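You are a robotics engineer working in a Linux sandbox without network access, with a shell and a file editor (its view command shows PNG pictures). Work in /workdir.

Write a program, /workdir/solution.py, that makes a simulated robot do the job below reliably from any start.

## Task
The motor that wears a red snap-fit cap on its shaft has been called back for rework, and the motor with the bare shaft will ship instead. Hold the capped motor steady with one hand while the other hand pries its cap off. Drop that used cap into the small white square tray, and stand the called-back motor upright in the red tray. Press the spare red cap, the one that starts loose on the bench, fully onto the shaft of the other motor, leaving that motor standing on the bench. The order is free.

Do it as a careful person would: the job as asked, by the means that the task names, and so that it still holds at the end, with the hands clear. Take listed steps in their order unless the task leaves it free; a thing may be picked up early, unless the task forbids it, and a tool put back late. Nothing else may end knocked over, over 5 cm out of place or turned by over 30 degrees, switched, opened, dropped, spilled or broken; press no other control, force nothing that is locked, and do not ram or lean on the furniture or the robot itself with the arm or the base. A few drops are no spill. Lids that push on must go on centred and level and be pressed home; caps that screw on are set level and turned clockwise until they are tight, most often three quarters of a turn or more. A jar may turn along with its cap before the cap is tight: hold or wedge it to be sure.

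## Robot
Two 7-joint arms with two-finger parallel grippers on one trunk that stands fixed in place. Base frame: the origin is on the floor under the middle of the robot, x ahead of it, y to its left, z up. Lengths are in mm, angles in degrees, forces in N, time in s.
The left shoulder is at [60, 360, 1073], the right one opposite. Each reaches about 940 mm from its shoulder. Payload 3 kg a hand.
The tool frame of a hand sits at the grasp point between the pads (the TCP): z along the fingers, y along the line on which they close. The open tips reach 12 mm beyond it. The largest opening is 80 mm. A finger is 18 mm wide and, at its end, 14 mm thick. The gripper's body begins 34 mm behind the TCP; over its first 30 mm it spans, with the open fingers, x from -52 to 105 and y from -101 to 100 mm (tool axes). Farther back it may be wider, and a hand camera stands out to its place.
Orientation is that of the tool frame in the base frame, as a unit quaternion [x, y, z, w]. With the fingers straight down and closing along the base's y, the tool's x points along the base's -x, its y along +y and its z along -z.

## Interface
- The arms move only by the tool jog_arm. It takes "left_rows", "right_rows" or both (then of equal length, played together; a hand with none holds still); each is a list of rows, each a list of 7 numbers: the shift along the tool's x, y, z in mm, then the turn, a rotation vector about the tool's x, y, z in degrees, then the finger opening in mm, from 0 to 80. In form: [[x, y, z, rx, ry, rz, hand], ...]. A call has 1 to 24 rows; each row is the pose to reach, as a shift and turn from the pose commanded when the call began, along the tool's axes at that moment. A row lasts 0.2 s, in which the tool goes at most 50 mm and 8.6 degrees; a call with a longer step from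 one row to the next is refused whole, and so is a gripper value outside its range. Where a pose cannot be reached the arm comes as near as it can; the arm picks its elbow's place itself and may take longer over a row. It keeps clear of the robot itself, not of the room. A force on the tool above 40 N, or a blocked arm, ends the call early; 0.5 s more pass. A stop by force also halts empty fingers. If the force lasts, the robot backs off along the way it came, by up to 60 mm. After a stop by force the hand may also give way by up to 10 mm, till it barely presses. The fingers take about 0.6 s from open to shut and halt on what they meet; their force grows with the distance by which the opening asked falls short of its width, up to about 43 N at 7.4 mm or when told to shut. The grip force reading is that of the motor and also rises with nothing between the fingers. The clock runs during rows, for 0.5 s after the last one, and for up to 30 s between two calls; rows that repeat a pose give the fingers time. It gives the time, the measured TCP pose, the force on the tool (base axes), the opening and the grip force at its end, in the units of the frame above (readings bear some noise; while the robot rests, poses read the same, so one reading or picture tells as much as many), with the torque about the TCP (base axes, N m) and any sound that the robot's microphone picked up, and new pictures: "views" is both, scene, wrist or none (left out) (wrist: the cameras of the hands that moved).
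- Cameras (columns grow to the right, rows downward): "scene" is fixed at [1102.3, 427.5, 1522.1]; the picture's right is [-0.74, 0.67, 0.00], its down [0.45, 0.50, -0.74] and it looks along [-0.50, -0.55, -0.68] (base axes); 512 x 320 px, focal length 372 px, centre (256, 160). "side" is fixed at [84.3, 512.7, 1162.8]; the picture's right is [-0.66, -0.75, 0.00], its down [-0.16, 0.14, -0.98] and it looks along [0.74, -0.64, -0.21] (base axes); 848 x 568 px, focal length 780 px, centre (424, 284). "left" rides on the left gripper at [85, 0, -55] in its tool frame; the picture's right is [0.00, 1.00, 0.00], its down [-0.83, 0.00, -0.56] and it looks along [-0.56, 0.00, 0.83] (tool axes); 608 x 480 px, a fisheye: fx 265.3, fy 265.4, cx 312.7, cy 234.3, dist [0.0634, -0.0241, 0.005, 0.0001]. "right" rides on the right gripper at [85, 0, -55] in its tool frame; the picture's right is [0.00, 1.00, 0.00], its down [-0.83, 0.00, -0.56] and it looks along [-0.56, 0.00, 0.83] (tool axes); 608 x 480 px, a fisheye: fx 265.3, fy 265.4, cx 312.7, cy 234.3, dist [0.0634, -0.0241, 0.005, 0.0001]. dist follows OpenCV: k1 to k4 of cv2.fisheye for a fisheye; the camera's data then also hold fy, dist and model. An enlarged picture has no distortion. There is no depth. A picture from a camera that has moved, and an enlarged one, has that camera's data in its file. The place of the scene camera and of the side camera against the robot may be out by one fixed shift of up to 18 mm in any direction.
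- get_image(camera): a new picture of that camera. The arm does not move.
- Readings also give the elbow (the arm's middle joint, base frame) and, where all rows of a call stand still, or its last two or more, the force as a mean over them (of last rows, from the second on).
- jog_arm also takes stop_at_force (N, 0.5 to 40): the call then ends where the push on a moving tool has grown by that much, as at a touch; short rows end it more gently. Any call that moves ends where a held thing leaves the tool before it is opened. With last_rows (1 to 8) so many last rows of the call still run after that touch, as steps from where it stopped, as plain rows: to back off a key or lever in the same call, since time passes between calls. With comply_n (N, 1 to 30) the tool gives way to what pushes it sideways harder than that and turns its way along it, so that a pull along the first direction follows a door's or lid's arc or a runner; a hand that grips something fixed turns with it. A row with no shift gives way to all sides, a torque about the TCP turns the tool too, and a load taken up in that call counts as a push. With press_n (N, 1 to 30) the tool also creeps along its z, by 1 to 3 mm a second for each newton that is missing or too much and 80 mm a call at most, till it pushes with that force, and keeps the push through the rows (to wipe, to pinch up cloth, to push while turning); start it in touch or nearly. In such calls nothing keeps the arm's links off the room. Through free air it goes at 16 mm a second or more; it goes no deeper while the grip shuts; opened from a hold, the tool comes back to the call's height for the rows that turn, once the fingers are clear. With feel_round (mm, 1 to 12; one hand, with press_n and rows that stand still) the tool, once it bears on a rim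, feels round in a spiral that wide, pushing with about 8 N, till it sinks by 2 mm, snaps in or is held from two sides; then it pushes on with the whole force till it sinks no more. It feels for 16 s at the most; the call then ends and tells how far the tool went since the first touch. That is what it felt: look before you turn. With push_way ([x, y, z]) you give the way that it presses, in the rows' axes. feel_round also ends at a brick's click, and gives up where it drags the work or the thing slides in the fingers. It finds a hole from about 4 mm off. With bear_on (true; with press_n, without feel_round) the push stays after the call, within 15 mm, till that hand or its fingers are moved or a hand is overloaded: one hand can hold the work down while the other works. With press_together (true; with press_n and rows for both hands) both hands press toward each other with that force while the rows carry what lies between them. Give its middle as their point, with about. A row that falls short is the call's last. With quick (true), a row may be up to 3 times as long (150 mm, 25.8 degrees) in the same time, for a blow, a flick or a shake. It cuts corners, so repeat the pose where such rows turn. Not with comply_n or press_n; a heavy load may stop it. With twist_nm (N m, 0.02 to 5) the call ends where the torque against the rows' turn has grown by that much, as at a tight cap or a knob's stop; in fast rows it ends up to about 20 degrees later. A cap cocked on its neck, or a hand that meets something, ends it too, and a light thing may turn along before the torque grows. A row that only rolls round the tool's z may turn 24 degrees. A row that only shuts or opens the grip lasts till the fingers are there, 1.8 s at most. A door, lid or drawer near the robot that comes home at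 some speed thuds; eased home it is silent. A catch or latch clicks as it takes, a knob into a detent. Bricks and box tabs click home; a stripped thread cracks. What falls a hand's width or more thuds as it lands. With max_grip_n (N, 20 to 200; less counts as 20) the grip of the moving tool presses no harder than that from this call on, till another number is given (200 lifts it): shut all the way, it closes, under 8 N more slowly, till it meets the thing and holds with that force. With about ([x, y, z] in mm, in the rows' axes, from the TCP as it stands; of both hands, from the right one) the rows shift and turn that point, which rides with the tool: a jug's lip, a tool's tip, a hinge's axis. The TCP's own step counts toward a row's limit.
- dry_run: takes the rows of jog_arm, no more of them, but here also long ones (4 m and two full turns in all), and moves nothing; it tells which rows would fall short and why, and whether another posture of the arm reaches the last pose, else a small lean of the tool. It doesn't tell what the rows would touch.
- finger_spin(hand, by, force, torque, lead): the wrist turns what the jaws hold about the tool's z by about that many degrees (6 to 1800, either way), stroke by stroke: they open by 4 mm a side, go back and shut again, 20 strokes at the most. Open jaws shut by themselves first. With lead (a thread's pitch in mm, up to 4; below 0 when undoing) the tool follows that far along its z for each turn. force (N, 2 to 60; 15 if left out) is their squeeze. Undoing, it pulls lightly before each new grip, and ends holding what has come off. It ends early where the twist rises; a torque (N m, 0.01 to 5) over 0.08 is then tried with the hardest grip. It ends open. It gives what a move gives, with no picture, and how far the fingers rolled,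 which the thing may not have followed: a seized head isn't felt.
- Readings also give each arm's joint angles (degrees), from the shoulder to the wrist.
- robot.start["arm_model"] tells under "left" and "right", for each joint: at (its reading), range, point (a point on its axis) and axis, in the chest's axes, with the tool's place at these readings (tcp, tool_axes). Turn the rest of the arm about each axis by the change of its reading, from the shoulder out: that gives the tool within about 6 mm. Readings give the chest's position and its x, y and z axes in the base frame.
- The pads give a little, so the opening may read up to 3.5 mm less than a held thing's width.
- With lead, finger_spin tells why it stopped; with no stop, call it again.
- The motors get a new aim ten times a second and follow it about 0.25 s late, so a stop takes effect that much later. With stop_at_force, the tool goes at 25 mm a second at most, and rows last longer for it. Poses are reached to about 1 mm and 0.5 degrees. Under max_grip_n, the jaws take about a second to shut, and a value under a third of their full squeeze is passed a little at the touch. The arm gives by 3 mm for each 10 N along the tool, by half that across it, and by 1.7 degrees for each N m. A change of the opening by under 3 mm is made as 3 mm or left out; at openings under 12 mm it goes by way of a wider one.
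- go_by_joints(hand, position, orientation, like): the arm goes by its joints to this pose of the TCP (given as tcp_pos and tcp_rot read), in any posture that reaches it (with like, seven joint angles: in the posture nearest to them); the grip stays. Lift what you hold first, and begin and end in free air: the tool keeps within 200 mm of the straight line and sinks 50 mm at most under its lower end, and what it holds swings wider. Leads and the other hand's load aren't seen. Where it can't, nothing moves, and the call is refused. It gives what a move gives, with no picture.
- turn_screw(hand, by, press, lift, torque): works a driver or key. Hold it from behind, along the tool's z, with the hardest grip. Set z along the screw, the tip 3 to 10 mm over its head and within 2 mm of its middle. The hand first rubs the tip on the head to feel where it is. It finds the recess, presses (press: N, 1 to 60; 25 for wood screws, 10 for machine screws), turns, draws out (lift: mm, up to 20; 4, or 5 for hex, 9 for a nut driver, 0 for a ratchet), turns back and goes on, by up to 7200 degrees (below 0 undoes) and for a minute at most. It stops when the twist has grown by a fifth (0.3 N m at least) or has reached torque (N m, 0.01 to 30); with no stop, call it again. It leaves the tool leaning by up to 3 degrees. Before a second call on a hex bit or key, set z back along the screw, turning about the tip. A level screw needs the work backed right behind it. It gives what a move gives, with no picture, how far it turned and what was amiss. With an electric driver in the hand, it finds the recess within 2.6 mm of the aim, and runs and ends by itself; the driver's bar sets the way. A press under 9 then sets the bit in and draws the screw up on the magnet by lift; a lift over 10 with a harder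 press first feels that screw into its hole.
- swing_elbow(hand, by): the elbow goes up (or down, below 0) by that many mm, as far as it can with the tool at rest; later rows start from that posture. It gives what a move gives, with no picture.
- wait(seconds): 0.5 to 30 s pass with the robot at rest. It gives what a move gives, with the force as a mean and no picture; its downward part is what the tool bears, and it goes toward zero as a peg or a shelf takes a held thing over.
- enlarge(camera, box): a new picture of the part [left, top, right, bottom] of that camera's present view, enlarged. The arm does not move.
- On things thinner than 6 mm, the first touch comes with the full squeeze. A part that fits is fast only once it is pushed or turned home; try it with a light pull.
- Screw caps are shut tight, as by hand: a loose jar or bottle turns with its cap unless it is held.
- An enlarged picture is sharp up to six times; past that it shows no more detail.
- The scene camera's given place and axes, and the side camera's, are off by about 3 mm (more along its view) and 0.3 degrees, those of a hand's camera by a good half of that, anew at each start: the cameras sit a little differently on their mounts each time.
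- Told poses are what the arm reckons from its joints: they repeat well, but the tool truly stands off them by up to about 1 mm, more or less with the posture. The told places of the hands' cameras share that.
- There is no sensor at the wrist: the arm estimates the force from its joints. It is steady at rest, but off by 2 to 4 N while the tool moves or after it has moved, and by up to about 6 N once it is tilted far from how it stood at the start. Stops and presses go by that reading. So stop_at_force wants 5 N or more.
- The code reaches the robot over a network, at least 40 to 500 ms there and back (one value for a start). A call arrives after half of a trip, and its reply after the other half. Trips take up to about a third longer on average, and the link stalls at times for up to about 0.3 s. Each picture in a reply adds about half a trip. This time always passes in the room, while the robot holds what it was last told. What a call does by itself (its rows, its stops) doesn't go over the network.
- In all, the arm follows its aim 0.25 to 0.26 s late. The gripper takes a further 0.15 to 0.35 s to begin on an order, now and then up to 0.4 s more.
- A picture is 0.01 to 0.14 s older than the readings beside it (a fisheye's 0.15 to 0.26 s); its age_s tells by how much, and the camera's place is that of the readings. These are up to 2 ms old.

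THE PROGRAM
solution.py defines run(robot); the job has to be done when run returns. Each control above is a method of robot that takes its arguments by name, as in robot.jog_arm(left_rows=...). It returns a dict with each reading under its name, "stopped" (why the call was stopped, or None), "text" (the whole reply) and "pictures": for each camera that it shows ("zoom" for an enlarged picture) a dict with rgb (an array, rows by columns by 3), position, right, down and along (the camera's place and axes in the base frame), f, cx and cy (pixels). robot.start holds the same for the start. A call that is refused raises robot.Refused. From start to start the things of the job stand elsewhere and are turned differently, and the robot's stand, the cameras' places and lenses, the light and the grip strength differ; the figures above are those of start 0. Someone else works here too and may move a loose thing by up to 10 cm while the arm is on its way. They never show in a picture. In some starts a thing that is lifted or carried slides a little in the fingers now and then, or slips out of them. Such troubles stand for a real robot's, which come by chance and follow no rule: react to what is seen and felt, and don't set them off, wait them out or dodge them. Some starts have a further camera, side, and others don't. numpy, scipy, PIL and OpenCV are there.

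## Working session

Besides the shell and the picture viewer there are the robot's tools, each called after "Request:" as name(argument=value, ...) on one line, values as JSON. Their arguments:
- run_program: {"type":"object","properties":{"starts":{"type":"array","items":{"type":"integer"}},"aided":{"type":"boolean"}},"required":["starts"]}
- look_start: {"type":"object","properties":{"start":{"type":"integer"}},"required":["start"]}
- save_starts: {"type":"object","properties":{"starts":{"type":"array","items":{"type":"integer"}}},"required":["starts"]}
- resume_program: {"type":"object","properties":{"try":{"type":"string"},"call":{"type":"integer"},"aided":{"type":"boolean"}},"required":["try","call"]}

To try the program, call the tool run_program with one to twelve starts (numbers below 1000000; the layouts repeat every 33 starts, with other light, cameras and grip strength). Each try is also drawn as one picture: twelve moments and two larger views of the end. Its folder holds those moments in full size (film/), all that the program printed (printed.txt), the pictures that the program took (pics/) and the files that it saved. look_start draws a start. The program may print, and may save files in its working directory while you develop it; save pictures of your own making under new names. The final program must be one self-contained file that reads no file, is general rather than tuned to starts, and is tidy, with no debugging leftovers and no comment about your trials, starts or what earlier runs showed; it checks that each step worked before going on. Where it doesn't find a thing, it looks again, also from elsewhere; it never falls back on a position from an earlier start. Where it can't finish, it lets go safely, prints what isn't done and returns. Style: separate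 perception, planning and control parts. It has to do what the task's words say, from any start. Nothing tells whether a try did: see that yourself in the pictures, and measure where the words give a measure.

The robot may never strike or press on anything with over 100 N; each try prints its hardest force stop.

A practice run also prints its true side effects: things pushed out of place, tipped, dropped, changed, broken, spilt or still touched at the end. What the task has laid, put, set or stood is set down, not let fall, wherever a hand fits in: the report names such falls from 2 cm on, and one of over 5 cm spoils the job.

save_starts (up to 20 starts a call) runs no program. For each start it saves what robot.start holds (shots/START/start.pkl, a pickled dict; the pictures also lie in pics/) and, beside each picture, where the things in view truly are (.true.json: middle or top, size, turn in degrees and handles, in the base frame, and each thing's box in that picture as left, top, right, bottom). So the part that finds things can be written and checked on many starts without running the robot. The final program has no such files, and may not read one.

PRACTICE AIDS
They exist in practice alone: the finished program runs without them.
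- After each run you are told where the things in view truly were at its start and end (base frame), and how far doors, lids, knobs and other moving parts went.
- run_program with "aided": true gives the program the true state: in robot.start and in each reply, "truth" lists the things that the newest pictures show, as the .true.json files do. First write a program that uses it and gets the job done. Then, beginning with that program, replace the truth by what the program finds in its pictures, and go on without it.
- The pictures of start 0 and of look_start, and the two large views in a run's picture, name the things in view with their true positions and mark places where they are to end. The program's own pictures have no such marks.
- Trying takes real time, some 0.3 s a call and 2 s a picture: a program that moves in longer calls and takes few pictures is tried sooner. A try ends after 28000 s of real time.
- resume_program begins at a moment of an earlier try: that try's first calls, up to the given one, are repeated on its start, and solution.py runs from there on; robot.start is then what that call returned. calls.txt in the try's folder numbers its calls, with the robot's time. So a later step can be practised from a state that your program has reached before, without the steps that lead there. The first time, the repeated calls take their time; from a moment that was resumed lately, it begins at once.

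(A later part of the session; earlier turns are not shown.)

```bash
cd /workdir && cat src/d2_plans.py
```

```text
OPEN = 80.0
PAD_AHEAD = 3.0      # from the TCP to the middle of the pads
LIFT = 28.0          # straight up from any work; enough to clear a cap of its shaft


@dataclass(frozen=True, eq=False)
class Station:
    """A hand at its work on a thing, with its way in and out."""
    hand: str
    pose: Pose
    grip: Pose               # the tool in the thing's frame
    opening: float
    near: Pose               # from here the hand takes its last look
    far: Pose                # here it swings in
    joints: np.ndarray
    far_joints: np.ndarray
    sweep: np.ndarray        # the arm's balls at each stage of that way, from the work outward
    cost: float


@dataclass(frozen=True, eq=False)
class Goal:
    host: str                # the thing that takes the load; None for the bench
    spots: Callable          # from that thing to the poses in which the load may end, with their costs


@dataclass(frozen=True, eq=False)
class Transfer:
    name: str
    grasp: Station
    goal: Goal
    cost: float


@dataclass(frozen=True, eq=False)
class Delivery:
    station: Station
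    path: list
    cost: float


@dataclass(frozen=True, eq=False)
class Pry:
    hold: Station
    pull: Station
    cost: float


@dataclass(frozen=True, eq=False)
class Press:
    grasp: Station
    cost: float


def opening_for(width):
    return min(width + 17, OPEN) if width < 50 else OPEN


def grips(thing):
    """Ways to hold a thing across its y axis, and a lying cap also by its ends, with their costs."""
    lying_cap = thing.shape is CAP and abs(thing.axis[2]) < 0.7
    if thing.shape is not CAP:
        pads = ((4, 73, 0.3), (8, 67, 0.0), (13, 67, 0.8), (13, 55, 1.0))
    elif lying_cap:
        pads = ((4, 14, 0.0), (6, 14, 1.0))
    else:
        pads = ((0, 17, 0.0), (0, 21, 1.5)) if thing.axis[2] > 0 else ((0, 8, 0.0), (7, 8, 1.0))
    for lean, camera_ahead in itertools.product(np.arange(0, 181, 7.5), (True, False)):
        axes = tool_axes(0, lean, camera_ahead)
        for back, height, cost in pads:
            yield Pose(np.array([-back, 0, height]) - PAD_AHEAD * axes[:, 2], axes), cost
        for toward, aside in lattice([-90, 90], [0, -6, 6]) if lying_cap and lean <= 60 else ():
            axes = turn((0, 1, 0), -90) @ tool_axes(toward, lean, camera_ahead)
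            yield Pose(np.array([-6, aside, CAP_LENGTH / 2]) - PAD_AHEAD * axes[:, 2], axes), 3 + abs(aside) / 3


def grip_frames(thing):
    """The thing's frames in which a grip may be taken; a loose cap also follows pads that are a little askew."""
    frames = [(twin, 0.0) for twin in thing.twins() if abs(twin.R[2, 1]) < 0.1]
    if thing.shape is CAP:
        angles = [-6, 6] if abs(thing.axis[2]) > 0.7 else [-15, 15]
        tilts = [Pose(15 * (UP - R[:, 2]), R) for R in turn((1, 0, 0), angles)]
        frames += [(twin @ tilt, 3.0) for twin, _ in frames for tilt in tilts]
    return frames


def pressing_cost(grip):
    """A cap is aimed best with the camera nearly over it."""
    camera = grip.R @ CAMERA_PLACE
    return abs(np.degrees(np.arctan2(camera[0], camera[2])) - 18) / 10


def blindness(pose):
    """A camera that hangs far under its hand sees little of the work."""
    return 3 * ramp(-pose.R[2, 0], 0.4, 0.9)


def any_twin(thing):
    return [(twin, 0.0) for twin in thing.twins()]


def tray_spots(tray):
    spots = []
    for x, y, yaw in lattice(np.linspace(-48, 48, 5), np.linspace(-22, 22, 5), np.arange(0, 360, 15)):
        spot = Pose(np.array([x, y, TRAY_FLOOR]), turn(UP, yaw))
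        to_wall = (tray.shape.hollow - np.abs(spot.to_world(BARE_MOTOR.balls[:, :3])[:, :2])).min()
        if to_wall > 8:
            spots.append((tray.pose @ spot, 40 / to_wall + np.hypot(x, y) / 40))
    return spots


def cup_spots(cup):
    tilts = np.vstack([turn((0, 1, 0), np.arange(-30, 181, 15)), turn((0, 1, 0), 90) @ turn(UP, [-40, -20, 20, 40])])
    spots = []
    for height, yaw in lattice([24, 32, 40, 50], np.arange(0, 360, 20)):
        for shift in (0 * UP, 12 * heading(yaw), -25 * heading(azimuth(cup.middle))):
            middle, cost = cup.pose.p + shift + height * UP, np.linalg.norm(shift) / 20 + height / 8
            spots += [(Pose(middle - R[:, 2] * CAP_LENGTH / 2, R), cost + 1 - R[2, 2]) for R in turn(UP, yaw) @ tilts]
    return spots


ON_SHAFT = Goal("shipping", lambda motor: any_twin(seated_cap(motor)))
IN_TRAY, IN_CUP = Goal("tray", tray_spots), Goal("cup", cup_spots)


def on_bench(*things):
    """The goal of lying like one of these things; a cap that is to lie may be let go with one end still raised."""
    spots = []
    for rank, thing in enumerate(things):
        spots += [(twin, rank / 3) for twin in thing.twins() if abs(twin.R[2, 1]) < 0.4]
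        for tilt in (-20, 20) if thing.shape is CAP and not thing.upright else ():
            pivot, R = np.array([8, 0, CAP_LENGTH * (tilt > 0)]), turn((0, 1, 0), tilt)
            spots.append((thing.pose @ Pose(pivot - R @ pivot, R), rank / 3 + 3))
    return Goal(None, lambda _: spots)


def cheapest_first(options):
    return sorted(options, key=lambda option: option.cost)


def cheapest(options):
    return min(options, key=lambda option: option.cost, default=None)


class Planner:
    """Chooses hands, grips and ways; each plan is None where there is none."""

    def __init__(self, models):
        self.models = models
        self.failed = []    # tool poses of grasps that went wrong

    def hands_for(self, point, leeway):
        return [hand for hand, model in self.models.items()
                if np.linalg.norm(point - model.shoulder) < model.reach + leeway]

    def _stations(self, hand, scene, options, opening, work):
        """Of options of a thing's pose, a grip and a cost, those that the hand can take up and leave."""
        model = self.models[hand]
        options = [(spot @ grip, grip, cost) for spot, grip, cost in options]
        options = [option for option in options if model.may_reach(option[0])]
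        if options:
            hands = placed_balls(hand_balls(opening), *stacked([pose for pose, _, _ in options]))
            options = list(itertools.compress(options, scene.clearance(hands) > 0))
        if not options:
            return []
        joints, good = model.solve([pose for pose, _, _ in options])
        options, joints, stations = list(itertools.compress(options, good)), joints[good], []
        for backward in (True, False):
            if not options:
                break
            poses = [pose for pose, _, _ in options]
            stages = [[pose.shifted(mm * (-pose.R[:, 2] if backward else UP)) for pose in poses] for mm in (18, 38, 60)]
            stages += [[pose.shifted(mm * (UP - 0.3 * heading(azimuth(pose.p - model.shoulder)))) for pose in stages[2]]
                       for mm in (35, 90)]
            q, good, sweeps = joints, np.ones(len(poses), bool), [model.balls(joints, opening)]
            for stage in [[pose.shifted(LIFT * UP) for pose in poses]] + stages:
                q, met = model.follow(q, stage)
                good &= met
                sweeps.append(model.balls(q, opening))
            sweeps = np.stack(sweeps, 1)
            least = scene.clearance(sweeps).min(1)
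            good &= least > 0
            around = scene.without(work).clearance(sweeps[:, :, 2 * len(FINGER_BALLS):]).min(1)
            strain = 20 / (np.maximum(around, 0) + 3) + 3 / (np.maximum(least, 0) + 2) + 3 / model.slack(joints)
            strain += [blindness(pose) + 5 * sum(max(pose.gap(bad)) < 25 for bad in self.failed) for pose in poses]
            stations += [Station(hand, pose, grip, opening, stages[2][i], stages[4][i], joints[i], q[i], sweeps[i],
                                 cost + strain[i]) for i, (pose, grip, cost) in enumerate(options) if good[i]]
            options, joints = list(itertools.compress(options, ~good)), joints[~good]
        return cheapest_first(stations)

    def _grasps(self, hand, scene, name, thing, frames, for_pressing=False):
        """Stations that grip a thing, which is the named one or a part of it."""
        options = defaultdict(list)
        for grip, cost in grips(thing):
            cost += for_pressing * pressing_cost(grip)
            options[opening_for(held_width(thing.shape, grip))] += [
                (frame, grip, cost + more) for frame, more in frames if frame.R[2] @ grip.R[:, 2] < 0]
        return cheapest_first(station for opening in options
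                              for station in self._stations(hand, scene, options[opening], opening, name))

    def placings(self, hand, scene, shape, grip, goal):
        options = [(spot, grip, cost) for spot, cost in goal.spots(scene.things.get(goal.host))]
        return self._stations(hand, scene, options, opening_for(held_width(shape, grip)), goal.host)

    def deliveries(self, scene, shape, placings, joints, start):
        """Ways on which a held thing can be carried to the best of the placings."""
        def effort(station):
            return station.cost + np.abs(station.joints - joints).max() / 60

        for station in sorted(placings, key=effort)[:12]:
            model, width = self.models[station.hand], held_width(shape, station.grip)
            yaw = model.yaw_between(joints, station.joints)
            ways = low_paths(scene, shape, station.grip, start, station.pose.shifted(LIFT * UP), yaw)
            if not ways:
                continue
            leaving = [station.pose] + steps_along([station.pose, station.near, station.far], 25, 8)
            followed = model.follow_paths(joints, [path + leaving for _, path in ways])
            for (risk, path), postures, good in zip(ways, *followed):
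                postures = np.vstack([postures, (postures[1:] + postures[:-1]) / 2])
                if good and scene.clearance(model.balls(postures, width)).min() > -1:
                    yield Delivery(station, path, effort(station) + risk / 15)
                    break

    def _pickups(self, scene, name, for_pressing=False):
        thing = scene.things[name]
        return [grasp for hand in self.hands_for(thing.middle, 40)
                for grasp in self._grasps(hand, scene, name, thing, grip_frames(thing), for_pressing)]

    def transfer(self, scene, name, goal, grasps=None):
        """A grasp from which the thing can be carried to its goal."""
        thing, rest, placings = scene.things[name], scene.without(name), {}
        grasps = grasps or self._pickups(scene, name, goal is ON_SHAFT)
        for grasp in cheapest_first(grasps):
            if (grasp.hand, grasp.grip) not in placings and sum(map(bool, placings.values())) < 6:
                placings[grasp.hand, grasp.grip] = self.placings(grasp.hand, rest, thing.shape, grasp.grip, goal)
        steps = [Transfer(name, grasp, goal, grasp.cost + placings[grasp.hand, grasp.grip][0].cost)
                 for grasp in grasps if placings.get((grasp.hand, grasp.grip))]
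        for step in cheapest_first(steps)[:10]:
            grasp = step.grasp
            if any(self.deliveries(rest, thing.shape, placings[grasp.hand, grasp.grip], grasp.joints, grasp.pose)):
                return step
        return None

    def press(self, scene):
        """A grasp on the spare cap where it sits on its shaft."""
        cap = seated_cap(scene.things["shipping"])
        return cheapest(Press(grasp, grasp.cost) for hand in HANDS
                        for grasp in self._grasps(hand, scene, "shipping", cap, any_twin(cap), for_pressing=True))

    def pry(self, scene, pullers):
        """A station that holds the called-back motor, and one for the other hand on its cap."""
        motor, best, lowest = scene.things["rework"], None, np.inf
        cap = seated_cap(motor)
        for hand in pullers if motor.upright else ():
            holds = self._grasps(OTHER[hand], scene, "rework", motor, any_twin(motor))
            pulls = self._grasps(hand, scene, "rework", cap, any_twin(cap)) if holds else []
            for hold, pull in itertools.product(holds, pulls):
                needed = max(90 / max(lowest - hold.cost - pull.cost, 1), 9)
                if needed < 25 and ball_gap(hold.sweep[0], pull.sweep[0]) > needed:
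                    gap = min(ball_gap(hold.sweep[0], np.vstack(pull.sweep)),
                              ball_gap(np.vstack(hold.sweep), pull.sweep[-1]) - 10, 25)
                    if gap > needed:
                        lowest = hold.cost + pull.cost + 90 / gap
                        best = Pry(hold, pull, lowest)
        return best

    def _sites(self, scene, origin):
        """Free spots of bare mat, those first that are roomy, near the origin and handy for both hands."""
        bench = scene.bench
        level = ndimage.distance_transform_edt(bench.bare | (bench.to_edge < 15)) * bench.CELL > 35
        points = bench.grid.at_height(bench.z)[level & (bench.to_edge > 35)]
        probes = points + 30 * UP
        room = np.min([bench.to_foreign(probes)] + [thing.distance(probes) for thing in scene.things.values()], 0)
        cost = np.linalg.norm(points - origin, axis=1) / 200
        cost += 3 * ramp(room, 150, 50) + 3 * ramp(bench.inset(points), 100, 35)
        for model in self.models.values():
            stretch = np.linalg.norm(points + MOTOR_TOP * UP - model.shoulder, axis=1) / model.reach
            cost += 4 * ramp(stretch, 0.8, 0.96) + 100 * ramp(stretch, 0.96, 1.5)
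        cost[room < 50] = np.inf
        while np.isfinite(cost).any():
            site = points[cost.argmin()]
            cost[np.linalg.norm(points - site, axis=1) < 45] = np.inf
            yield site

    def stopovers(self, scene, name, may_lie):
        """The thing as it could be set down on the way: upright, or else on its side."""
        thing = scene.things[name]
        sites = list(itertools.islice(self._sites(scene.without(name), thing.middle), 10))
        return [thing.at(Pose(site, turn(UP, azimuth(site) + yaw)) @ rest.pose)
                for rest in thing.shape.rests[:2 if may_lie else 1] for site in sites
                for yaw in np.arange(0, rest.symmetry, max(rest.symmetry / 8, 22.5))]

    def set_aside(self, scene, name, may_lie):
        return self.transfer(scene, name, on_bench(*self.stopovers(scene, name, may_lie)))

    def _preparation(self, scene, name, plan):
        """A transfer of the named thing after which the plan gives a step."""
        steps, grasps = [], self._pickups(scene, name)
        for rank, moved in enumerate(self.stopovers(scene, name, not scene.things[name].upright) if grasps else []):
            then = plan(scene.with_thing(name, moved))
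            if then and (step := self.transfer(scene, name, on_bench(moved), grasps)):
                steps.append(replace(step, cost=step.cost + then.cost + rank / 10))
                if len(steps) == 8:
                    break
        return cheapest(steps)

    def next_step(self, scene, chores):
        """The first chore that can be done, at once or by way of a stopover; else a motor is moved to make room."""
        for name, plan in chores:
            if step := plan(scene) or self._preparation(scene, name, plan):
                return step
        for (name, plan), motor in itertools.product(chores, ("shipping", "rework")):
            if motor == name or motor not in scene.things or is_stowed(scene.things[motor], scene.things.values()):
                continue
            step = self._preparation(scene, motor, plan)
            if not step and not self._pickups(scene, name):
                step = self._preparation(scene, motor, partial(self.set_aside, name=name, may_lie=True))
            if step:
                return step
        return None
```

```bash
cd /workdir && cat src/b3_scene.py src/b4_stock.py
```

```text
class Grid:
    """Square cells over a part of the room, seen from above."""

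    def __init__(self, low, high, cell):
        self.low, self.cell = np.array(low, float), cell
        self.xy = np.stack(np.meshgrid(*(np.arange(a, b, cell) for a, b in zip(low, high)), indexing="ij"), -1)

    def at_height(self, z):
        return np.dstack([self.xy, np.full(self.xy.shape[:2], z)])

    def read(self, values, points):
        index = np.moveaxis((points[..., :2] - self.low) / self.cell, -1, 0)
        return ndimage.map_coordinates(values, index.reshape(2, -1), order=1).reshape(points.shape[:-1])

    def colour(self, views, z, name):
        """A colour class on a level plane: its value and whether it is seen, for each view."""
        located = [view.locate(self.at_height(z)) for view in views]
        seen = np.array([seen for _, seen in located])
        return seen * np.array([sample(view.colours[name], uv) for view, (uv, _) in zip(views, located)]), seen


ROOM = ((0.0, -1300.0), (1250.0, 1300.0))


def rough_bench_height(views, below):
    """The level at which the pictures agree best on where the green mat is."""
    grid = Grid(*ROOM, 12.0)

    def discord(z):
        green, seen = grid.colour(views, z, "green")
        count = np.maximum(seen.sum(0), 1)
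        mean = green.sum(0) / count
        return np.sum(seen * (green - mean) ** 2) / max(np.sum(mean * (count - 1)), 1e-6) + (mean.sum() < 500)

    return min(np.arange(below - 450, below - 120, 5.0), key=discord)


class Bench:
    """The bench's height and extent, its bare mat, and the cartons and devices that stand about."""

    CELL, LAYERS = 10.0, 25

    def __init__(self, views, z):
        self.views, self.z = views, z
        self.grid = Grid(*ROOM, self.CELL)
        green, seen = self.grid.colour(views, z, "green")
        share = green.sum(0) / np.maximum(seen.sum(0), 1)
        labels, count = ndimage.label(ndimage.binary_opening(share > 0.6))
        if not count:
            raise Setback("the bench is not in sight")
        sizes = np.bincount(labels.ravel())[1:]
        mat = np.isin(labels, 1 + np.flatnonzero(sizes > 0.1 * sizes.max()))
        hull = cv2.convexHull(np.argwhere(mat)[:, ::-1].astype(np.int32))
        top = cv2.fillConvexPoly(np.zeros(mat.shape, np.uint8), hull, 1) > 0
        self.to_edge = self.CELL * (ndimage.distance_transform_edt(top) - ndimage.distance_transform_edt(~top))
        self.bare = top & (share > 0.3)

    def region(self, margin):
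        cells = self.grid.xy[self.to_edge > -margin]
        return cells.min(0), cells.max(0)

    def inset(self, points):
        """How far inside the bench's edge the points are."""
        return self.grid.read(self.to_edge, points)

    @property
    def _next_door(self):
        """The cells beside and behind the mat, where the devices of the next tables may stand."""
        depths = (self.grid.xy @ heading(toward)[:2] for toward in range(-80, 81, 2))
        depth = max(depths, key=lambda depth: depth[self.to_edge > 0].min())
        return (self.to_edge < -130) & (depth > depth[self.to_edge > 0].min() + 130)

    @cached_property
    def _to_foreign(self):
        masks = [cv2.dilate(cv2.medianBlur(view.colours["brown"], 5), np.ones((7, 7))) for view in self.views]
        near = self.to_edge > -400
        filled = np.zeros(near.shape + (self.LAYERS + 12,), bool)
        for layer in range(2, self.LAYERS):
            points = self.grid.at_height(self.z + layer * self.CELL)[near]
            located = [view.locate(points) for view in self.views]
            votes = sum(seen * (sample(mask, uv) > 0.5) for mask, (uv, seen) in zip(masks, located))
            filled[near, layer] = (votes >= 2) & (votes >= 0.79 * sum(seen for _, seen in located))
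        feet = ndimage.binary_opening(filled[..., 2:6].all(-1) & ~self.bare)
        overhang = ndimage.distance_transform_edt(~feet) * self.CELL
        flaps = 10 + 70 * ramp(np.arange(filled.shape[2]) * self.CELL, 110, 160)
        filled &= overhang[..., None] <= flaps
        filled[self._next_door, :17] = True
        return (ndimage.distance_transform_edt(~filled) * self.CELL).astype(np.float32)

    def to_foreign(self, points):
        """Distance to the nearest carton or device."""
        index = (points - np.r_[self.grid.low, self.z]).reshape(-1, 3).T / self.CELL
        return ndimage.map_coordinates(self._to_foreign, index, order=1, mode="nearest").reshape(points.shape[:-1])


def plan_view(views, grid, z, colour):
    """The views laid over each other on a level plane: edge direction (two channels) and a colour class."""
    total, weights = 0.0, 1e-3
    points = grid.at_height(z)
    for view in views:
        uv, seen = view.locate(points)
        tones = tones_of(sample(view.rgb, uv))
        dx, dy = (cv2.Sobel(tones, cv2.CV_32F, *order, scale=1 / 8) for order in ((0, 1), (1, 0)))
        power = np.sum(dx * dx + dy * dy, -1) + 150
        layers = [np.sum(dx * dx - dy * dy, -1) / power, np.sum(2 * dx * dy, -1) / power,
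                  sample(view.colours[colour], uv)]
        weight = ndimage.binary_erosion(seen) * unit(view.eye - points)[..., 2] ** 3
        total, weights = total + weight * np.array(layers), weights + weight
    return (total / weights).astype(np.float32)


def bench_height(views, below):
    """The level at which the flat things on the mat fall on each other in all views."""
    bench = Bench(views, rough_bench_height(views, below))
    grid = Grid(*bench.region(30), 4.0)
    on_mat = bench.inset(grid.at_height(bench.z)) > -30
    levels = bench.z + np.arange(-28, 13, 2.0)
    sharpness = np.array([np.sum(plan_view(views, grid, z, "green")[:2, on_mat] ** 2) for z in levels])
    return levels[np.argmax(sharpness - np.linspace(sharpness[0], sharpness[-1], len(levels)))]


def stencil(rest, yaw, cell):
    """Kernels that answer to a thing's outlines and colour in a plan view."""
    half = int((np.linalg.norm(rest.outlines[0], axis=1).max() + 12) / cell) + 1
    kernels = np.zeros((3, 2 * half + 1, 2 * half + 1), np.float32)
    outlines = [outline @ turn(UP, yaw)[:2, :2].T / cell + half for outline in rest.outlines]
    starts = np.vstack(outlines)
    runs = np.vstack([np.roll(outline, -1, 0) for outline in outlines]) - starts
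    stops = np.r_[0, np.cumsum(np.linalg.norm(runs, axis=1))]
    marks = np.arange(0.1, stops[-1], 0.3)
    index = np.searchsorted(stops, marks) - 1
    points = starts[index] + unit(runs[index]) * (marks - stops[index])[:, None]
    angle = 2 * np.radians(azimuth(runs[index]))
    for kernel, value in zip(kernels, (-np.cos(angle), -np.sin(angle))):
        np.add.at(kernel, tuple(np.rint(points).astype(int).T), value / len(marks))
    corners = np.rint(16 * outlines[0][:, ::-1]).astype(np.int32)
    inside = cv2.fillConvexPoly(np.zeros(kernels.shape[1:], np.uint8), corners, 1, shift=4) > 0
    beside = ndimage.binary_dilation(inside, iterations=int(10 / cell)) & ~inside
    kernels[2] = inside / inside.sum() - 0.6 * beside / beside.sum()
    return kernels


def proposals(rest, views, region, z, allowed, count):
    """The likeliest poses of a thing that lies in this way on a surface at height z."""
    radius = np.linalg.norm(rest.outlines[0], axis=1).max()
    grid = Grid(*region, float(np.clip(radius / 15, 2.0, 4.0)))
    layers = plan_view(views, grid, z + rest.level, rest.colour)
    yaws = np.arange(0, rest.symmetry, np.degrees(1.8 * grid.cell / radius))
    best, best_yaw = np.full(layers.shape[1:], -1.0), np.zeros(layers.shape[1:])
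    for yaw in yaws:
        answer = sum(cv2.filter2D(layer, -1, kernel, borderType=cv2.BORDER_CONSTANT)
                     for layer, kernel in zip(layers, stencil(rest, yaw, grid.cell)))
        best_yaw[answer > best] = yaw
        best = np.maximum(best, answer)
    peaks = np.argwhere((best == ndimage.maximum_filter(best, int(radius / grid.cell) | 1)) & (best > 0.4))
    peaks = sorted(map(tuple, peaks), key=lambda peak: -best[peak])
    spots = [Pose(np.r_[grid.xy[peak], z], turn(UP, best_yaw[peak])) for peak in peaks]
    return [spot @ rest.pose for spot in spots if allowed(spot.p)][:count]


def seated_cap(motor):
    return Thing(CAP, motor.pose.shifted(CAP_SEAT * motor.axis))


def is_motor(shape):
    return shape in (BARE_MOTOR, CAPPED_MOTOR)


def is_stowed(thing, others):
    return any(other.shape.hollow and other.contains(thing) for other in others)


def hole_vote(cap, view, others):
    """Above zero if the view shows a hole where the cap should have its mouth, below zero if it shows none."""
    facing = -cap.axis @ unit(view.eye - cap.pose.p)
    brightness = []
    for radius in (2.0, 6.2):
        ring = cap.pose.to_world(np.pad(circle(radius), ((0, 0), (0, 1))))
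        uv, seen = view.locate(ring)
        seen &= unhidden(view, ring, others)
        if facing < 0.25 or seen.mean() < 0.5:
            return 0.0
        brightness.append(np.median(sample(view.rgb, uv)[seen, 0]) + 6.0)
    pixels = 8 * facing / view.mm_per_pixel(cap.middle)
    return np.clip(pixels - 2, 0, 20) * np.clip(np.log(brightness[1] / brightness[0]) - 0.15, -0.15, 0.3)


def way_round_vote(cap, view, others):
    """How much the view speaks for a cap that lies this way round: by its hole, and from close by its taper."""
    side_on = view.mm_per_pixel(cap.middle) < 0.3 and abs(cap.axis @ unit(view.eye - cap.middle)) < 0.6
    taper = snugness(fit(cap, [view], reach=1.5, others=others), view, others) if side_on else 0.0
    return hole_vote(cap, view, others) + 10 * taper


def with_true_ends(thing, views, others=()):
    """The thing as the pictures show its ends: a motor capped or bare, a cap with its mouth this way or that."""
    if is_motor(thing.shape):
        capped = evidence(seated_cap(thing), views, others).colour > 0.42
        return Thing(CAPPED_MOTOR if capped else BARE_MOTOR, thing.pose)
    if thing.shape is CAP:
        turned = thing.end_for_end()
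        if sum(way_round_vote(turned, view, others) - way_round_vote(thing, view, others) for view in views) > 0.6:
            return turned
    return thing


GOOD_MATCH, SURE_MATCH = 0.25, 0.45
SHAPES = {"tray": RED_TRAY, "rework": CAPPED_MOTOR, "shipping": BARE_MOTOR, "cup": WHITE_TRAY,
          "spare": CAP, "used": CAP}
LOOKALIKES = (("tray",), ("rework", "shipping"), ("cup",), ("spare", "used"))
WEARER = {"used": "rework", "spare": "shipping"}


def find(shape, views, region, levels, allowed, others, freedom):
    """The things of this shape that lie in a region on one of these levels, best first."""
    found = []
    for z, rest in itertools.product(levels, shape.rests):
        guesses = [Thing(shape, pose) for pose in proposals(rest, views, region, z, allowed, 4)]
        for thing in guesses + [guess.end_for_end() for guess in guesses if is_motor(shape) and not guess.upright]:
            if is_stowed(thing, others):
                thing = thing.at(thing.pose.shifted(TRAY_FLOOR * UP))
            thing = fit(with_true_ends(thing, views, others), views, freedom, others=others)
            thing = with_true_ends(thing, views, others)
            if all(other.distance(thing.middle) > 3 for other in others):
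                found.append((evidence(thing, views, others).score * (1.0 if thing.upright else 0.9), thing))
    chosen = []
    for score, thing in sorted(found, key=lambda match: -match[0]):
        if score > GOOD_MATCH and all(other.distance(thing.middle) > 0.6 * shape.prisms[0][0] for other in chosen):
            chosen.append(thing)
    return chosen


def all_but(things, name):
    return [thing for other, thing in things.items() if other != name]


def is_worn(name, things):
    return WEARER.get(name) in things and things[WEARER[name]].shape is CAPPED_MOTOR


def unaccounted(things):
    return [name for name in SHAPES if name not in things and not is_worn(name, things)]


def name_things(names, found, known):
    """Tell lookalikes apart by where they were last, or at first sight by their shape."""
    def misfit(name, thing):
        if name in known:
            last = known[name]
            return np.sqrt(np.linalg.norm(thing.middle - last.middle)) + 20 * (thing.shape is not last.shape)
        return 30.0 if thing.shape is SHAPES[name] else np.inf

    found = found[:len(names)]
    order = min(itertools.permutations(names, len(found)), key=lambda order: sum(map(misfit, order, found)))
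    return {name: thing for name, thing in zip(order, found) if misfit(name, thing) < np.inf}


def take_stock(views, bench, known, within_reach):
    """The things that views of the whole bench show, by name."""
    things = {}
    for name, thing in known.items():
        others = all_but(known, name)
        thing = fit(with_true_ends(thing, views, others), views, ANY_HEIGHT, others=others)
        if evidence(thing, views, others).score > SURE_MATCH:
            things[name] = thing

    def allowed(foot):
        if foot[2] > bench.z + MOTOR_HALF:
            return any(abs(thing.distance(foot)) < 6 for thing in things.values())
        return bench.inset(foot) > -40 and within_reach(foot)

    for names in LOOKALIKES:
        missing = [name for name in unaccounted(things) if name in names]
        if missing:
            shape = SHAPES[missing[0]]
            levels = bench.z + np.array([0, RED_TRAY.height - 2, MOTOR_TOP] if shape is CAP and known else [0])
            found = find(shape, views, bench.region(110), levels, allowed, list(things.values()), ANY_HEIGHT)
            things.update(name_things(missing, found, known))
    return things


def track(name, view, things, bench):
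    """A known thing as one view shows it, at its place or near it; None if it does not show."""
    thing, others = things[name], all_but(things, name)
    here = fit(thing, [view], others=others)
    if evidence(here, [view], others).score > SURE_MATCH and not here.is_off(thing):
        return here
    region = (thing.middle[:2] - 240, thing.middle[:2] + 240)
    found = find(thing.shape, [view], region, (bench.z,),
                 lambda foot: np.linalg.norm(foot[:2] - thing.middle[:2]) < 130, others, ON_BENCH)
    nearby = [here, fit(thing, [view], ANY_HEIGHT, others=others)]
    scored = [(evidence(match, [view], others).score - 0.1 * (match in found), match) for match in nearby + found[:1]]
    score, best = max(scored, key=lambda match: match[0])
    return thing.at(best.pose) if score > GOOD_MATCH else None


def in_sight(name, view, things):
    return evidence(things[name], [view], all_but(things, name)).seen > 0.6


def in_plain_sight(name, view, things):
    sight = view.eye - things[name].middle
    steep_enough = np.hypot(*sight[:2]) < min(120 + 1.5 * sight[2], 450)
    return steep_enough and not is_stowed(things[name], all_but(things, name)) and in_sight(name, view, things)


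def find_in_fingers(believed, view, axes):
    """A held thing as the view shows it; between the pads of a tool with these axes it can only slide or swing."""
    middle, tries = believed.middle, []
    for x, z, swing in sorted(lattice([0, -6, 6], [0, -7, 7], [0, -18, 18]), key=np.count_nonzero):
        R = turn(axes[:, 1], swing)
        guess = believed.at(Pose(middle + axes @ [x, 0, z] + R @ (believed.pose.p - middle), R @ believed.pose.R))
        thing = fit(guess, [view], IN_FINGERS, 3.0, axes=axes)
        tries.append((evidence(thing, [view]).edges, thing))
        if tries[-1][0] > 0.75:
            break
    edges, thing = max(tries, key=lambda match: match[0])
    return thing if edges > 0.35 else None
```

```bash
cd /workdir && cat src/d1_motion.py src/e_control.py; cat build.sh lg.sh; cat dev/t15.py dev/cache.py
```

```text
# =============================================================================
# Planning
# =============================================================================

PARKED = np.array([-35.0, -30.0, 0.0, 135.0, 0.0, 75.0, -120.0])    # raised, and out of the other arm's way


@dataclass(frozen=True, eq=False)
class Scene:
    bench: Bench
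    things: dict
    headroom: float = 0.0            # kept over the whole bench while it is not known what stands on it
    other_arm: np.ndarray = None     # its balls, where it may be in the way

    def with_thing(self, name, thing):
        return replace(self, things={**self.things, name: thing})

    def without(self, *names):
        return replace(self, things={name: thing for name, thing in self.things.items() if name not in names})

    def clearance(self, balls):
        """For each set of balls, the room left beyond what has to be kept."""
        points, radii = balls[..., :3], balls[..., 3]
        room = points[..., 2] - self.bench.z - self.headroom - 1.5
        room = np.minimum(room, np.hypot(points[..., 0], points[..., 1]) - 110)
        if not self.headroom:
            room = np.minimum(room, self.bench.to_foreign(points) - 12)
        if self.other_arm is not None:
            gaps = cdist(points.reshape(-1, 3), self.other_arm[:, :3]) - self.other_arm[:, 3]
            room = np.minimum(room, gaps.min(1).reshape(room.shape) - 6)
        room = room - radii
        for thing in self.things.values():
            near = np.sum((points - thing.middle) ** 2, -1) < (radii + 1.3 * thing.shape.prisms[0][0] + 70) ** 2
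            room[near] = np.minimum(room[near], thing.distance(points[near]) - radii[near] - 3)
        return room.min(-1)


def held_width(shape, grip):
    return shape.height if abs(grip.R[2, 1]) > 0.7 else shape.width


def joint_path(model, scene, start, goal, opening, other_arm):
    """Postures between which the arm can swing freely from start to goal."""
    def room(postures):
        arm = model.balls(postures, opening)
        return np.minimum(scene.clearance(arm) - 15, [ball_gap(one, other_arm) - 25 for one in arm])

    lack = np.minimum(room(np.array([start, goal])) - 3, 0)

    def free(a, b):
        postures = np.linspace(a, b, int(np.abs(b - a).max() / 3) + 2)
        from_ends = np.abs(postures[:, None] - [start, goal]).max(-1)
        return (room(postures) > (lack * ramp(from_ends, 25, 6)).min(1)).all()

    if free(start, goal):
        return [goal]
    random = np.random.default_rng(0)
    trees = [[[start]], [[goal]]]
    for count in range(500):
        tree, facing = trees[count % 2], trees[1 - count % 2]
        branch = tree[random.integers(len(tree))]
        wander = random.normal(0, min(2 + count / 4, 25), 7) - [0, random.uniform(8, 35), 0, 0, 0, 0, 0]
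        posture = np.clip(branch[-1] + wander, model.low + model.MARGIN, model.high - model.MARGIN)
        if posture[1] < -50 or not free(branch[-1], posture):
            continue
        tree.append(branch + [posture])
        for other in sorted(facing, key=len)[:2] + facing[2:][-2:]:
            if free(posture, other[-1]):
                path = tree[-1] + other[::-1]
                return (path[::-1] if count % 2 else path)[1:]
    raise Setback("there is no free way for the arm")


# The parts of a carry in which the hand travels, turns about the vertical, and tilts.
TIMINGS = (((0, 0.7), (0, 0.7), (0.7, 1)), ((0, 0.7), (0.1, 0.4), (0.7, 1)), ((0, 0.6), (0.6, 1), (0.6, 1)),
           ((0, 1), (0, 1), (0.65, 1)), ((0, 1), (0.5, 1), (0.5, 1)), ((0, 1), (0.1, 0.6), (0.1, 0.6)),
           ((0, 1), (0, 1), (0, 1)))


def lowest_free(scene, load, points, R, margins):
    """The points, each raised till the load has its margin; None if that gets too high."""
    points, blocked = points.copy(), np.ones(len(points), bool)
    while points[:, 2].max() < scene.bench.z + 300:
        lack = margins[blocked] - scene.clearance(placed_balls(load, points[blocked], R[blocked]))
        blocked[blocked] = lack > 0
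        if not blocked.any():
            return points
        points[blocked, 2] += np.maximum(lack[lack > 0], 6)
    return None


def low_paths(scene, shape, grip, start, end, rough_yaw):
    """Ways to carry a thing, safest first with their risks: low, upright, and over open bench."""
    held = grip.inverse()
    load = np.vstack([hand_balls(held_width(shape, grip)), placed_balls(shape.balls, held.p, held.R)])
    yaw = rough_yaw + wrap(azimuth(end.R[:, 1]) - azimuth(start.R[:, 1]) - rough_yaw)
    tilt = to_rotvec(turn(UP, -yaw) @ end.R @ start.R.T)
    trays = [thing for thing in scene.things.values() if thing.shape.hollow]
    line, paths = end.p - start.p, []
    progress = np.linspace(0, 1, int(np.linalg.norm(line) / 10 + np.linalg.norm([yaw, *tilt]) / 8) + 2)
    for bow, timing in itertools.product((0, -0.2, 0.2, -0.4, 0.4), TIMINGS):
        gone, turned, tilted = (ramp(progress, *part) for part in timing)
        points = start.p + np.outer(gone, line) + np.outer(4 * bow * gone * (1 - gone), np.cross(UP, line))
        points[:, 2] = scene.bench.z + 20
        apart = cdist(points, points)
        points[0, 2], points[gone == 1, 2] = start.p[2], end.p[2]
        R = turn(UP, turned * yaw) @ from_rotvec(np.outer(tilted, tilt)) @ start.R
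        points = lowest_free(scene, load, points, R, np.minimum(np.minimum(progress, 1 - progress) * 3 * len(R), 10))
        if points is not None:
            points[:, 2] = 6 + (ndimage.maximum_filter(points[:, 2], 3) - 1.8 * apart).max(1)
            height = points[:, 2] - scene.bench.z
            would_roll = (R[:, 2] @ held.R[:, 2] < 0.99) & (apart[-1] > 30)
            near_edge = ramp(scene.bench.inset(points), 30 + height / 2 + 80 * would_roll, 0)
            over_trays = sum(ramp(thing.to_hollow(points), 50, 15) for thing in trays)
            risk = np.mean(height + 150 * would_roll + 300 * (near_edge + over_trays) * (gone < 1)) + 60 * abs(bow)
            paths.append((risk, [Pose(*pose) for pose in zip(points, R)]))
    return sorted(paths, key=lambda option: option[0])


def viewpoints(models, bench):
    """Hands, poses and postures that see the bench from above."""
    for hand, model in models.items():
        ground = np.r_[model.shoulder[:2], bench.z + 290]
        poses = [Pose(ground + out * heading(toward), tool_axes(toward, 25, True))
                 for toward in range(-70, 71, 7) for out in (480, 560, 640, 720, 780)]
        for pose, q, good in zip(poses, *model.solve(poses)):
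            if good and bench.inset(pose.p) > -120:
                yield hand, pose, q


def lookout_over(models, bench, point):
    hand, _, q = min(viewpoints(models, bench),
                     key=lambda option: np.linalg.norm(option[1].to_world(CAMERA_PLACE) - point))
    return hand, q


def lookouts(models, bench):
    """Hands and postures for a survey, each adding most to those before it."""
    cells = bench.grid.at_height(bench.z)[bench.to_edge > -50][::7]
    cells = cells[np.any([np.linalg.norm(cells - m.shoulder, axis=1) < m.reach + 40 for m in models.values()], 0)]
    options = []
    for hand, pose, q in viewpoints(models, bench):
        sight = pose.to_local(cells) - CAMERA_PLACE
        hidden = np.degrees(np.arctan2(-sight[:, 0], sight[:, 2])) > 50
        options.append((hand, q, np.exp(-(np.linalg.norm(sight, axis=1) / 520) ** 4) * np.where(hidden, 0.4, 1)))
    unseen = np.ones(len(cells))
    while options:
        hand, q, cover = options.pop(int(np.argmax([cover @ unseen for _, _, cover in options])))
        unseen *= 1 - 0.8 * cover
        options = [option for option in options if option[0] != hand or np.abs(option[1] - q).max() > 12]
        yield hand, q


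# =============================================================================
# Control
# =============================================================================

class Arm:
    """One arm with its gripper and its camera."""

    GIVE = np.array([0.15, 0.15, 0.3])    # mm for each newton, along the tool's axes

    def __init__(self, robot, hand, readings):
        self.robot, self.hand, self.readings = robot, hand, readings
        self.model = ArmModel(robot.start, hand)
        self.aim = self.pose
        self.opening = min(self.width, OPEN)
        self.mount_error = mount_error(robot.start["pictures"][hand], self.pose, self.width)
        self.heard = ""
        self.load = None      # name of the thing in the fingers
        self.grip = None      # the tool in that thing's frame
        self.way_out = []     # poses that lead from its work into free air

    def _read(self, name):
        return np.array(self.readings[f"{self.hand}_{name}"], float)

    @property
    def pose(self):
        return Pose(self._read("tcp_pos"), Rotation.from_quat(self._read("tcp_rot")).as_matrix())

    @property
    def joints(self):
        return self._read("joint angles")

    @property
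    def width(self):
        return float(self._read("gripper_width"))

    @property
    def force(self):
        return self._read("wrist_force")

    @property
    def balls(self):
        hand = placed_balls(hand_balls(self.width), self.pose.p, self.pose.R)
        return np.vstack([hand, self.model.balls(self.joints, self.width)[0, len(hand):]])

    def _take(self, reply):
        self.readings.update(reply)
        self.heard += str(reply.get("heard") or "")
        return reply["stopped"]

    def _jog(self, poses, **options):
        """One call through the poses; tells why it stopped early, if it did."""
        rows = [[*self.aim.to_local(pose.p), *to_rotvec(self.aim.R.T @ pose.R), self.opening] for pose in poses]
        stopped = self._take(self.robot.jog_arm(**{f"{self.hand}_rows": np.round(rows, 3).tolist()}, **options))
        self.aim = self.pose if stopped else poses[-1]
        return stopped

    def move(self, *poses, speed=20.0):
        """Go through free air along straight lines, so many mm a row."""
        steps = steps_along([self.aim, *poses, poses[-1]], speed, min(speed / 3, 8.0))
        for first in range(0, len(steps), 24):
            stopped = self._jog(steps[first:first + 24])
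            distance, angle = self.aim.gap(self.pose)
            if stopped or distance > 6 or angle > 3:
                self.aim = self.pose
                raise Setback(stopped or f"the {self.hand} hand fell short by {distance:.0f} mm")

    def feel_to(self, pose, force=8.0, speed=2.5):
        """Go slowly toward a pose and stop at a touch; tells whether there was one."""
        steps = self.aim.steps_to(pose, speed, 3.0)
        return any(self._jog(steps[first:first + 24], stop_at_force=force) for first in range(0, len(steps), 24))

    def press(self, idle, newtons):
        """Build up a push straight down, counted from an idle reading, and ease it off; tells whether it got firm."""
        for _ in range(14):
            excess = np.clip(self.force - idle - newtons * UP, -12, 12)
            stopped = self._jog([self.aim.shifted(self.aim.R @ (self.GIVE * (excess @ self.aim.R)))] * 3)
            enough = 0.7 * newtons if "snap" in self.heard else newtons - 2
            if firm := bool(stopped) or self.force[2] - idle[2] > enough:
                break
        self._jog([Pose(self.pose.p, self.aim.R)] * 3)
        return firm

    def set_opening(self, opening):
        self.opening = opening
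        self._jog([self.aim] * 3)

    def withdraw(self):
        way_out, self.way_out = self.way_out, []
        if way_out:
            self.move(*way_out)

    def swing(self, postures):
        """Go by the joints from posture to posture, in pieces short enough to keep to the planned way."""
        for goal in postures:
            pieces = int(np.max(np.abs(goal - self.joints) / [50, 50, 50, 60, 70, 70, 130])) + 1
            for q in np.linspace(self.joints, goal, pieces + 1)[1:]:
                pose = self.model.pose(q)
                stopped = self._take(self.robot.go_by_joints(
                    hand=self.hand, position=pose.p.tolist(), like=q.tolist(),
                    orientation=Rotation.from_matrix(pose.R).as_quat().tolist()))
                self.aim = self.pose if stopped else pose
                if stopped:
                    raise Setback(stopped)

    def rest(self):
        self._take(self.robot.wait(seconds=0.5))

    def view(self, other, picture=None):
        """A picture of the hand's camera as a view, with the camera at its true place."""
        picture = picture or self.robot.get_image(camera=self.hand)["pictures"][self.hand]
        position = picture["position"] + self.pose.R @ self.mount_error
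        return View({**picture, "position": position}, np.vstack([self.balls, other.balls]))

    def close_view(self, other, wide, points, margin):
        """An enlarged view of the points and so many mm around them."""
        uv = wide.project(np.array(points))
        if (uv < 0).any() or (uv > wide.size).any():
            return wide
        half = max(np.ptp(uv, axis=0).max() / 2 + margin / min(wide.mm_per_pixel(p) for p in points), 50)
        middle = (uv.min(0) + uv.max(0)) / 2
        box = np.clip([middle - half, middle + half], 0, wide.size).astype(int).ravel().tolist()
        return self.view(other, self.robot.enlarge(camera=self.hand, box=box)["pictures"]["zoom"])


cd /workdir; (cat src/*.py dev/trace.py; echo; cat $* /dev/null) > solution.py; python -c "import solution"
# brief logs of the newest run batch
cd /workdir; n=${1:-$(ls runs | grep _start | tail -1 | cut -c1-3)}
for d in runs/${n}_start*; do echo "== ${d#runs/}"; grep -E "SETBACK|moved|lost|insert|pressed|set down True" $d/log.txt | cut -c1-130; done
exec(open('/workdir/dev/cache.py').read())
exec(open('/workdir/dev/trace.py').read())
class W: pass
GOT=[]
def best(pl,*a):
    for d in cheapest_first(itertools.islice(pl.deliveries(*a),5)): GOT.append(d.path); return d.station,d.path
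def play(s,pl,sc,steps=8,until=None):
    w=W(); w.planner=pl; w.scene=sc; w.pressed_home=True; w.set_in_tray=True; line=f'start {s}:'
    for k in range(steps):
        th=w.scene.things; t=time.time()
        if until and all(n[0]!=until for _,n,_ in open_points(w)): return True,line
        ch=[(name, plan) for _, (name, *hosts), plan in open_points(w) if name in th and all(h in th and th[h].upright for h in hosts)]
        st=pl.next_step(w.scene,ch)
        if st is None: break
        other=None
        if isinstance(st,Pry):
            w.scene=w.scene.with_thing('rework',Thing(BARE_MOTOR,th['rework'].pose)); g=st.pull; name,goal,shape,start,q='used',IN_CUP,CAP,g.pose.shifted(LIFT*UP),g.joints; line+='\n  pry '+_desc(st.hold)+' /'; other=st.hold.sweep[0]
        else: g=st.grasp; name,goal,shape,start,q=st.name,st.goal,th[st.name].shape,g.pose,g.joints; line+='\n  '+name
        sc=w.scene.without(name); P=pl.placings(g.hand,sc,shape,g.grip,goal); d=best(pl,replace(sc,other_arm=other),shape,P,q,start)
        if d is None and other is not None: line+=' VIA FAR'; d=best(pl,sc,shape,P,g.far_joints,g.far)
        if d is None: line+=' NO DELIVERY'; break
        park=pl.models[OTHER[g.hand]].balls(PARKED,80)[0]; gap=min(ball_gap(np.vstack(x.sweep),park) for x in (g,d[0]))
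        line+=f' {_desc(g)} o{g.opening:.0f} -> {goal.host} {_desc(d[0])} tilt{np.degrees(np.arccos(min((d[0].pose@g.grip.inverse()).R[2,2],1))):.0f} z{d[0].pose.p[2]-sc.bench.z:.0f} roll{np.mean([(p.R@g.grip.R.T)[2,2]<0.99 and np.linalg.norm((p.p-d[0].pose.p)[:2])>30 for p in d[1]]):.2f} top{max(p.p[2] for p in d[1])-sc.bench.z:.0f} {time.time()-t:.0f}s'+(f' PARKGAP {gap:.0f}' if gap<60 else '')
        w.scene=sc.with_thing('shipping',Thing(CAPPED_MOTOR,th['shipping'].pose)) if goal is ON_SHAFT else sc.with_thing(name,Thing(shape,d[0].pose@g.grip.inverse()))
    ok=not list(open_points(w))
    return ok,line+('' if ok else f'\n  UNDONE {time.time()-t:.0f}s')
if __name__=='__main__':
  for s in sys.argv[1:]: print(play(s,*setup(*map(int,s.split('_'))))[1],flush=True)
exec(open('/workdir/dev/t11.py').read().split("if __name__")[0])
SH=[BARE_MOTOR,CAPPED_MOTOR,RED_TRAY,WHITE_TRAY,CAP]
_setup=setup
def setup(s,n=1):
    f=f'/tmp/scene{s}.pkl' if n==1 else f'/tmp/scene{s}_{n}.pkl'
    if not os.path.exists(f):
        if s<33: pl,sc=_setup(s)
        else:
            V,th,z=load_trace(s,n); sc=Scene(Bench(V,z),th)
        sc.bench._to_foreign
        pickle.dump(({k:v for k,v in sc.bench.__dict__.items() if k not in('views','grid')},{n:(SH.index(t.shape),t.pose.p,t.pose.R) for n,t in sc.things.items()}),open(f,'wb'))
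    d,th=pickle.load(open(f,'rb')); b=Bench.__new__(Bench); b.__dict__.update(d); b.grid=Grid(*ROOM,b.CELL)
    st=pickle.load(open(f'/workdir/shots/{s if s<33 else 0}/start.pkl','rb'))
    return Planner({h:ArmModel(st,h) for h in HANDS}),Scene(b,{n:Thing(SH[i],Pose(p,R)) for n,(i,p,R) in th.items()})
```

```bash
cd /workdir && ls runs | tail -40 | tr '\n' ' '; echo; ls runs/023_start168; cat runs/023_start168/printed.txt | tail; grep -E "step" runs/023_start168/log.txt | cut -c1-200; for s in 139 159; do d=$(ls -d runs/*_start$s | tail -1); echo $d; grep -E "step" $d/log.txt | cut -c1-200; done; cat dev/trace.py
```

```text
014_start5 015_start17 016_start17 017_start17 018_start132 018_start133 018_start134 018_start135 018_start136 018_start137 019_start138 019_start139 019_start140 019_start141 019_start142 019_start143 020_start144 020_start145 020_start146 020_start147 020_start148 020_start150 021_start151 021_start152 021_start153 021_start154 021_start155 021_start156 022_start157 022_start158 022_start159 022_start160 022_start161 022_start162 023_start163 023_start164 023_start165 023_start166 023_start167 023_start168 
calls.txt
film
film.png
log.txt
pics
printed.txt
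solution.py
v1.pkl
v11.pkl
v12.pkl
v13.pkl
v14.pkl
v15.pkl
v16.pkl
v17.pkl
v18.pkl
v19.pkl
v23.pkl
v24.pkl
v25.pkl
v26.pkl
v29.pkl
v3.pkl
v31.pkl
v32.pkl
v33.pkl
v34.pkl
v35.pkl
v36.pkl
v4.pkl
v40.pkl
v42.pkl
v43.pkl
v44.pkl
v45.pkl
v46.pkl
v49.pkl
v5.pkl
v50.pkl
v51.pkl
v54.pkl
v56.pkl
v57.pkl
v58.pkl
v59.pkl
v6.pkl
v60.pkl
v61.pkl
v62.pkl
v63.pkl
v66.pkl
v9.pkl
Setback: dropped on purpose
Setback: dropped on purpose
Setback: dropped on purpose
Setback: dropped on purpose
The job is done.
2 t45 step spare->shipping r [ 801. -159.  810.] az90 lean37A h17 c1.8
10 t122 step spare->shipping l [624. -33. 809.] az60 lean37A h17 c1.6
22 t186 step shipping->None l [607.  38. 860.] az29 lean38A h67 c1.0
30 t260 step pry l [688.  91. 858.] az-66 lean67A h67 c1.5 / r [693.  79. 900.] az114 lean60A h17 c1.3
41 t370 step used->cup r [ 650. -202.  811.] az-90 lean7A h17 c1.2
48 t418 step rework->tray l [682.  78. 859.] az24 lean38A h67 c1.1
55 t474 step rework->tray l [687.  57. 831.] az-10 lean22B h67 c1.7
65 t540 step
67 t570 step
runs/019_start139
2 t54 step pry l [715. 200. 872.] az-54 lean67A h67 c2.4 / r [724. 184. 913.] az96 lean60A h17 c1.7
14 t172 step rework->tray l [714. 181. 873.] az36 lean38A h67 c1.2
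18 t192 step rework->tray l [692. 271. 873.] az40 lean38A h67 c1.0
26 t234 step shipping->None l [767.  16. 873.] az9 lean30A h67 c1.1
33 t276 step spare->shipping r [871. -11. 827.] az20 lean30A h21 c6.7
45 t337 step
47 t368 step
runs/022_start159
2 t46 step pry l [692. 304. 858.] az-125 lean60A h67 c2.4 / r [684. 294. 899.] az45 lean68A h17 c1.9
14 t152 step rework->tray l [680. 286. 859.] az55 lean38A h67 c0.9
22 t192 step shipping->None l [698.  -5. 859.] az33 lean30A h67 c0.9
29 t234 step spare->shipping l [881. -11. 813.] az-14 lean45A h21 c11.1
41 t279 step
43 t307 step


import pickle, time
_n = [0, time.time()]
np.set_printoptions(precision=1, suppress=True, linewidth=200)
def _desc(st):
    z=st.pose.R[:,2]; return f"{st.hand[0]} {np.round(st.pose.p)} az{azimuth(z):.0f} lean{np.degrees(np.arccos(-z[2])):.0f}{'A' if st.pose.R[2,0]>0 else 'B'} h{(st.grip.p+3*st.grip.R[:,2])[2]:.0f} c{st.cost:.1f}"
def trace(text, worker, views=(), step=None):
    SH=[BARE_MOTOR,CAPPED_MOTOR,RED_TRAY,WHITE_TRAY,CAP]; _n[0]+=1; th=worker.scene.things
    if isinstance(step,Pry): text+=' pry '+_desc(step.hold)+' / '+_desc(step.pull)
    elif isinstance(step,Press): text+=' press '+_desc(step.grasp)
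    elif step: text+=f' {step.name}->{step.goal.host} '+_desc(step.grasp)
    if text=='survey': text+=f' z{worker.scene.bench.z:.1f} n{len(views)} '+' '.join(f"{n}{'*' if t.shape is CAPPED_MOTOR else ''}{'' if t.upright else '~'}{np.round(t.middle).astype(int)}" for n,t in th.items())
    with open('log.txt','a') as f: print(_n[0],f"t{worker.arms['left'].readings['t']:.0f}",text,file=f)
    if views: pickle.dump(([{k:(cv2.imencode('.png',x.astype(np.uint8))[1] if k=='rgb' else (x.p,x.R) if k=='camera' else x) for k,x in v.__dict__.items() if k in('rgb','size','camera','eye','focal','centre','bend','robot_balls')} for v in views],{n:(SH.index(t.shape),t.pose.p,t.pose.R) for n,t in th.items()},worker.scene.bench.z),open(f'v{_n[0]}.pkl','wb'))
```

```bash
cd /workdir && sed -n 20,31p runs/023_start168/log.txt | cut -c1-220; grep survey runs/023_start168/log.txt | cut -c1-220; for s in 139 159; do d=$(ls -d runs/*_start$s | tail -1); echo $d; grep -E "survey" $d/log.txt | cut -c1-220; done
```

```text
20 t175 insert [0. 0.] [-0.  -0.2  1.6] [ 1.  -1.3  8.1]
21 t182 pressed [-0.2 -0.2  0.3] [ 2.1 -2.9  2.9] snap
22 t186 step shipping->None l [607.  38. 860.] az29 lean38A h67 c1.0
23 t220 glance shipping
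24 t222 glance shipping
25 t222 grasp shipping [ 0.7 -0.8 -0.6]
26 t234 glance None
27 t237 DROP shipping at [597. -74.  34.] tilt 0
28 t237 SETBACK Setback dropped on purpose
29 t260 survey z788.7 n6 tray[884  11 812] rework*[692  81 832] cup[ 631 -324  810] shipping*[599 -72 832]
30 t260 step pry l [688.  91. 858.] az-66 lean67A h67 c1.5 / r [693.  79. 900.] az114 lean60A h17 c1.3
31 t277 glance rework
1 t45 survey z788.7 n8 tray[884  11 811] rework*[691  82 831] shipping[577   5 830] cup[ 630 -324  809] spare[ 801 -157  802]
9 t122 survey z788.7 n6 tray[884  11 812] rework*[691  82 831] cup[ 630 -324  810] shipping[617  41 832] spare[625 -31 802]
29 t260 survey z788.7 n6 tray[884  11 812] rework*[692  81 832] cup[ 631 -324  810] shipping*[599 -72 832]
40 t370 survey z788.7 n6 tray[883  11 812] rework[690  82 832] shipping*[599 -72 832] cup[ 630 -324  810] used[ 650 -202  803]
54 t474 survey z788.7 n6 tray[885   9 812] shipping*[599 -72 832] cup[ 630 -324  810] used[ 633 -323  806] rework~[713  52 820]
66 t570 survey z788.7 n6 tray[886   9 812] rework[887   6 835] shipping*[599 -72 832] cup[ 630 -324  810] used[ 632 -323  806]
runs/019_start139
1 t54 survey z803.6 n8 tray[893 163 824] shipping[776  18 846] rework*[724 187 845] cup[ 816 -135  823] spare[873 -10 816]
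46 t368 survey z803.6 n6 tray[893 163 825] shipping*[671  49 845] rework[895 163 850] cup[ 816 -135  822] used[ 817 -135  819]
runs/022_start159
1 t46 survey z789.4 n8 tray[888 172 811] shipping[705   0 831] rework*[686 295 831] cup[ 941 -121  809] spare[883 -10 802]
42 t307 survey z789.4 n6 tray[888 172 811] shipping*[718 -71 832] rework[889 172 835] cup[ 942 -121  809] used[ 911 -125  804]
```

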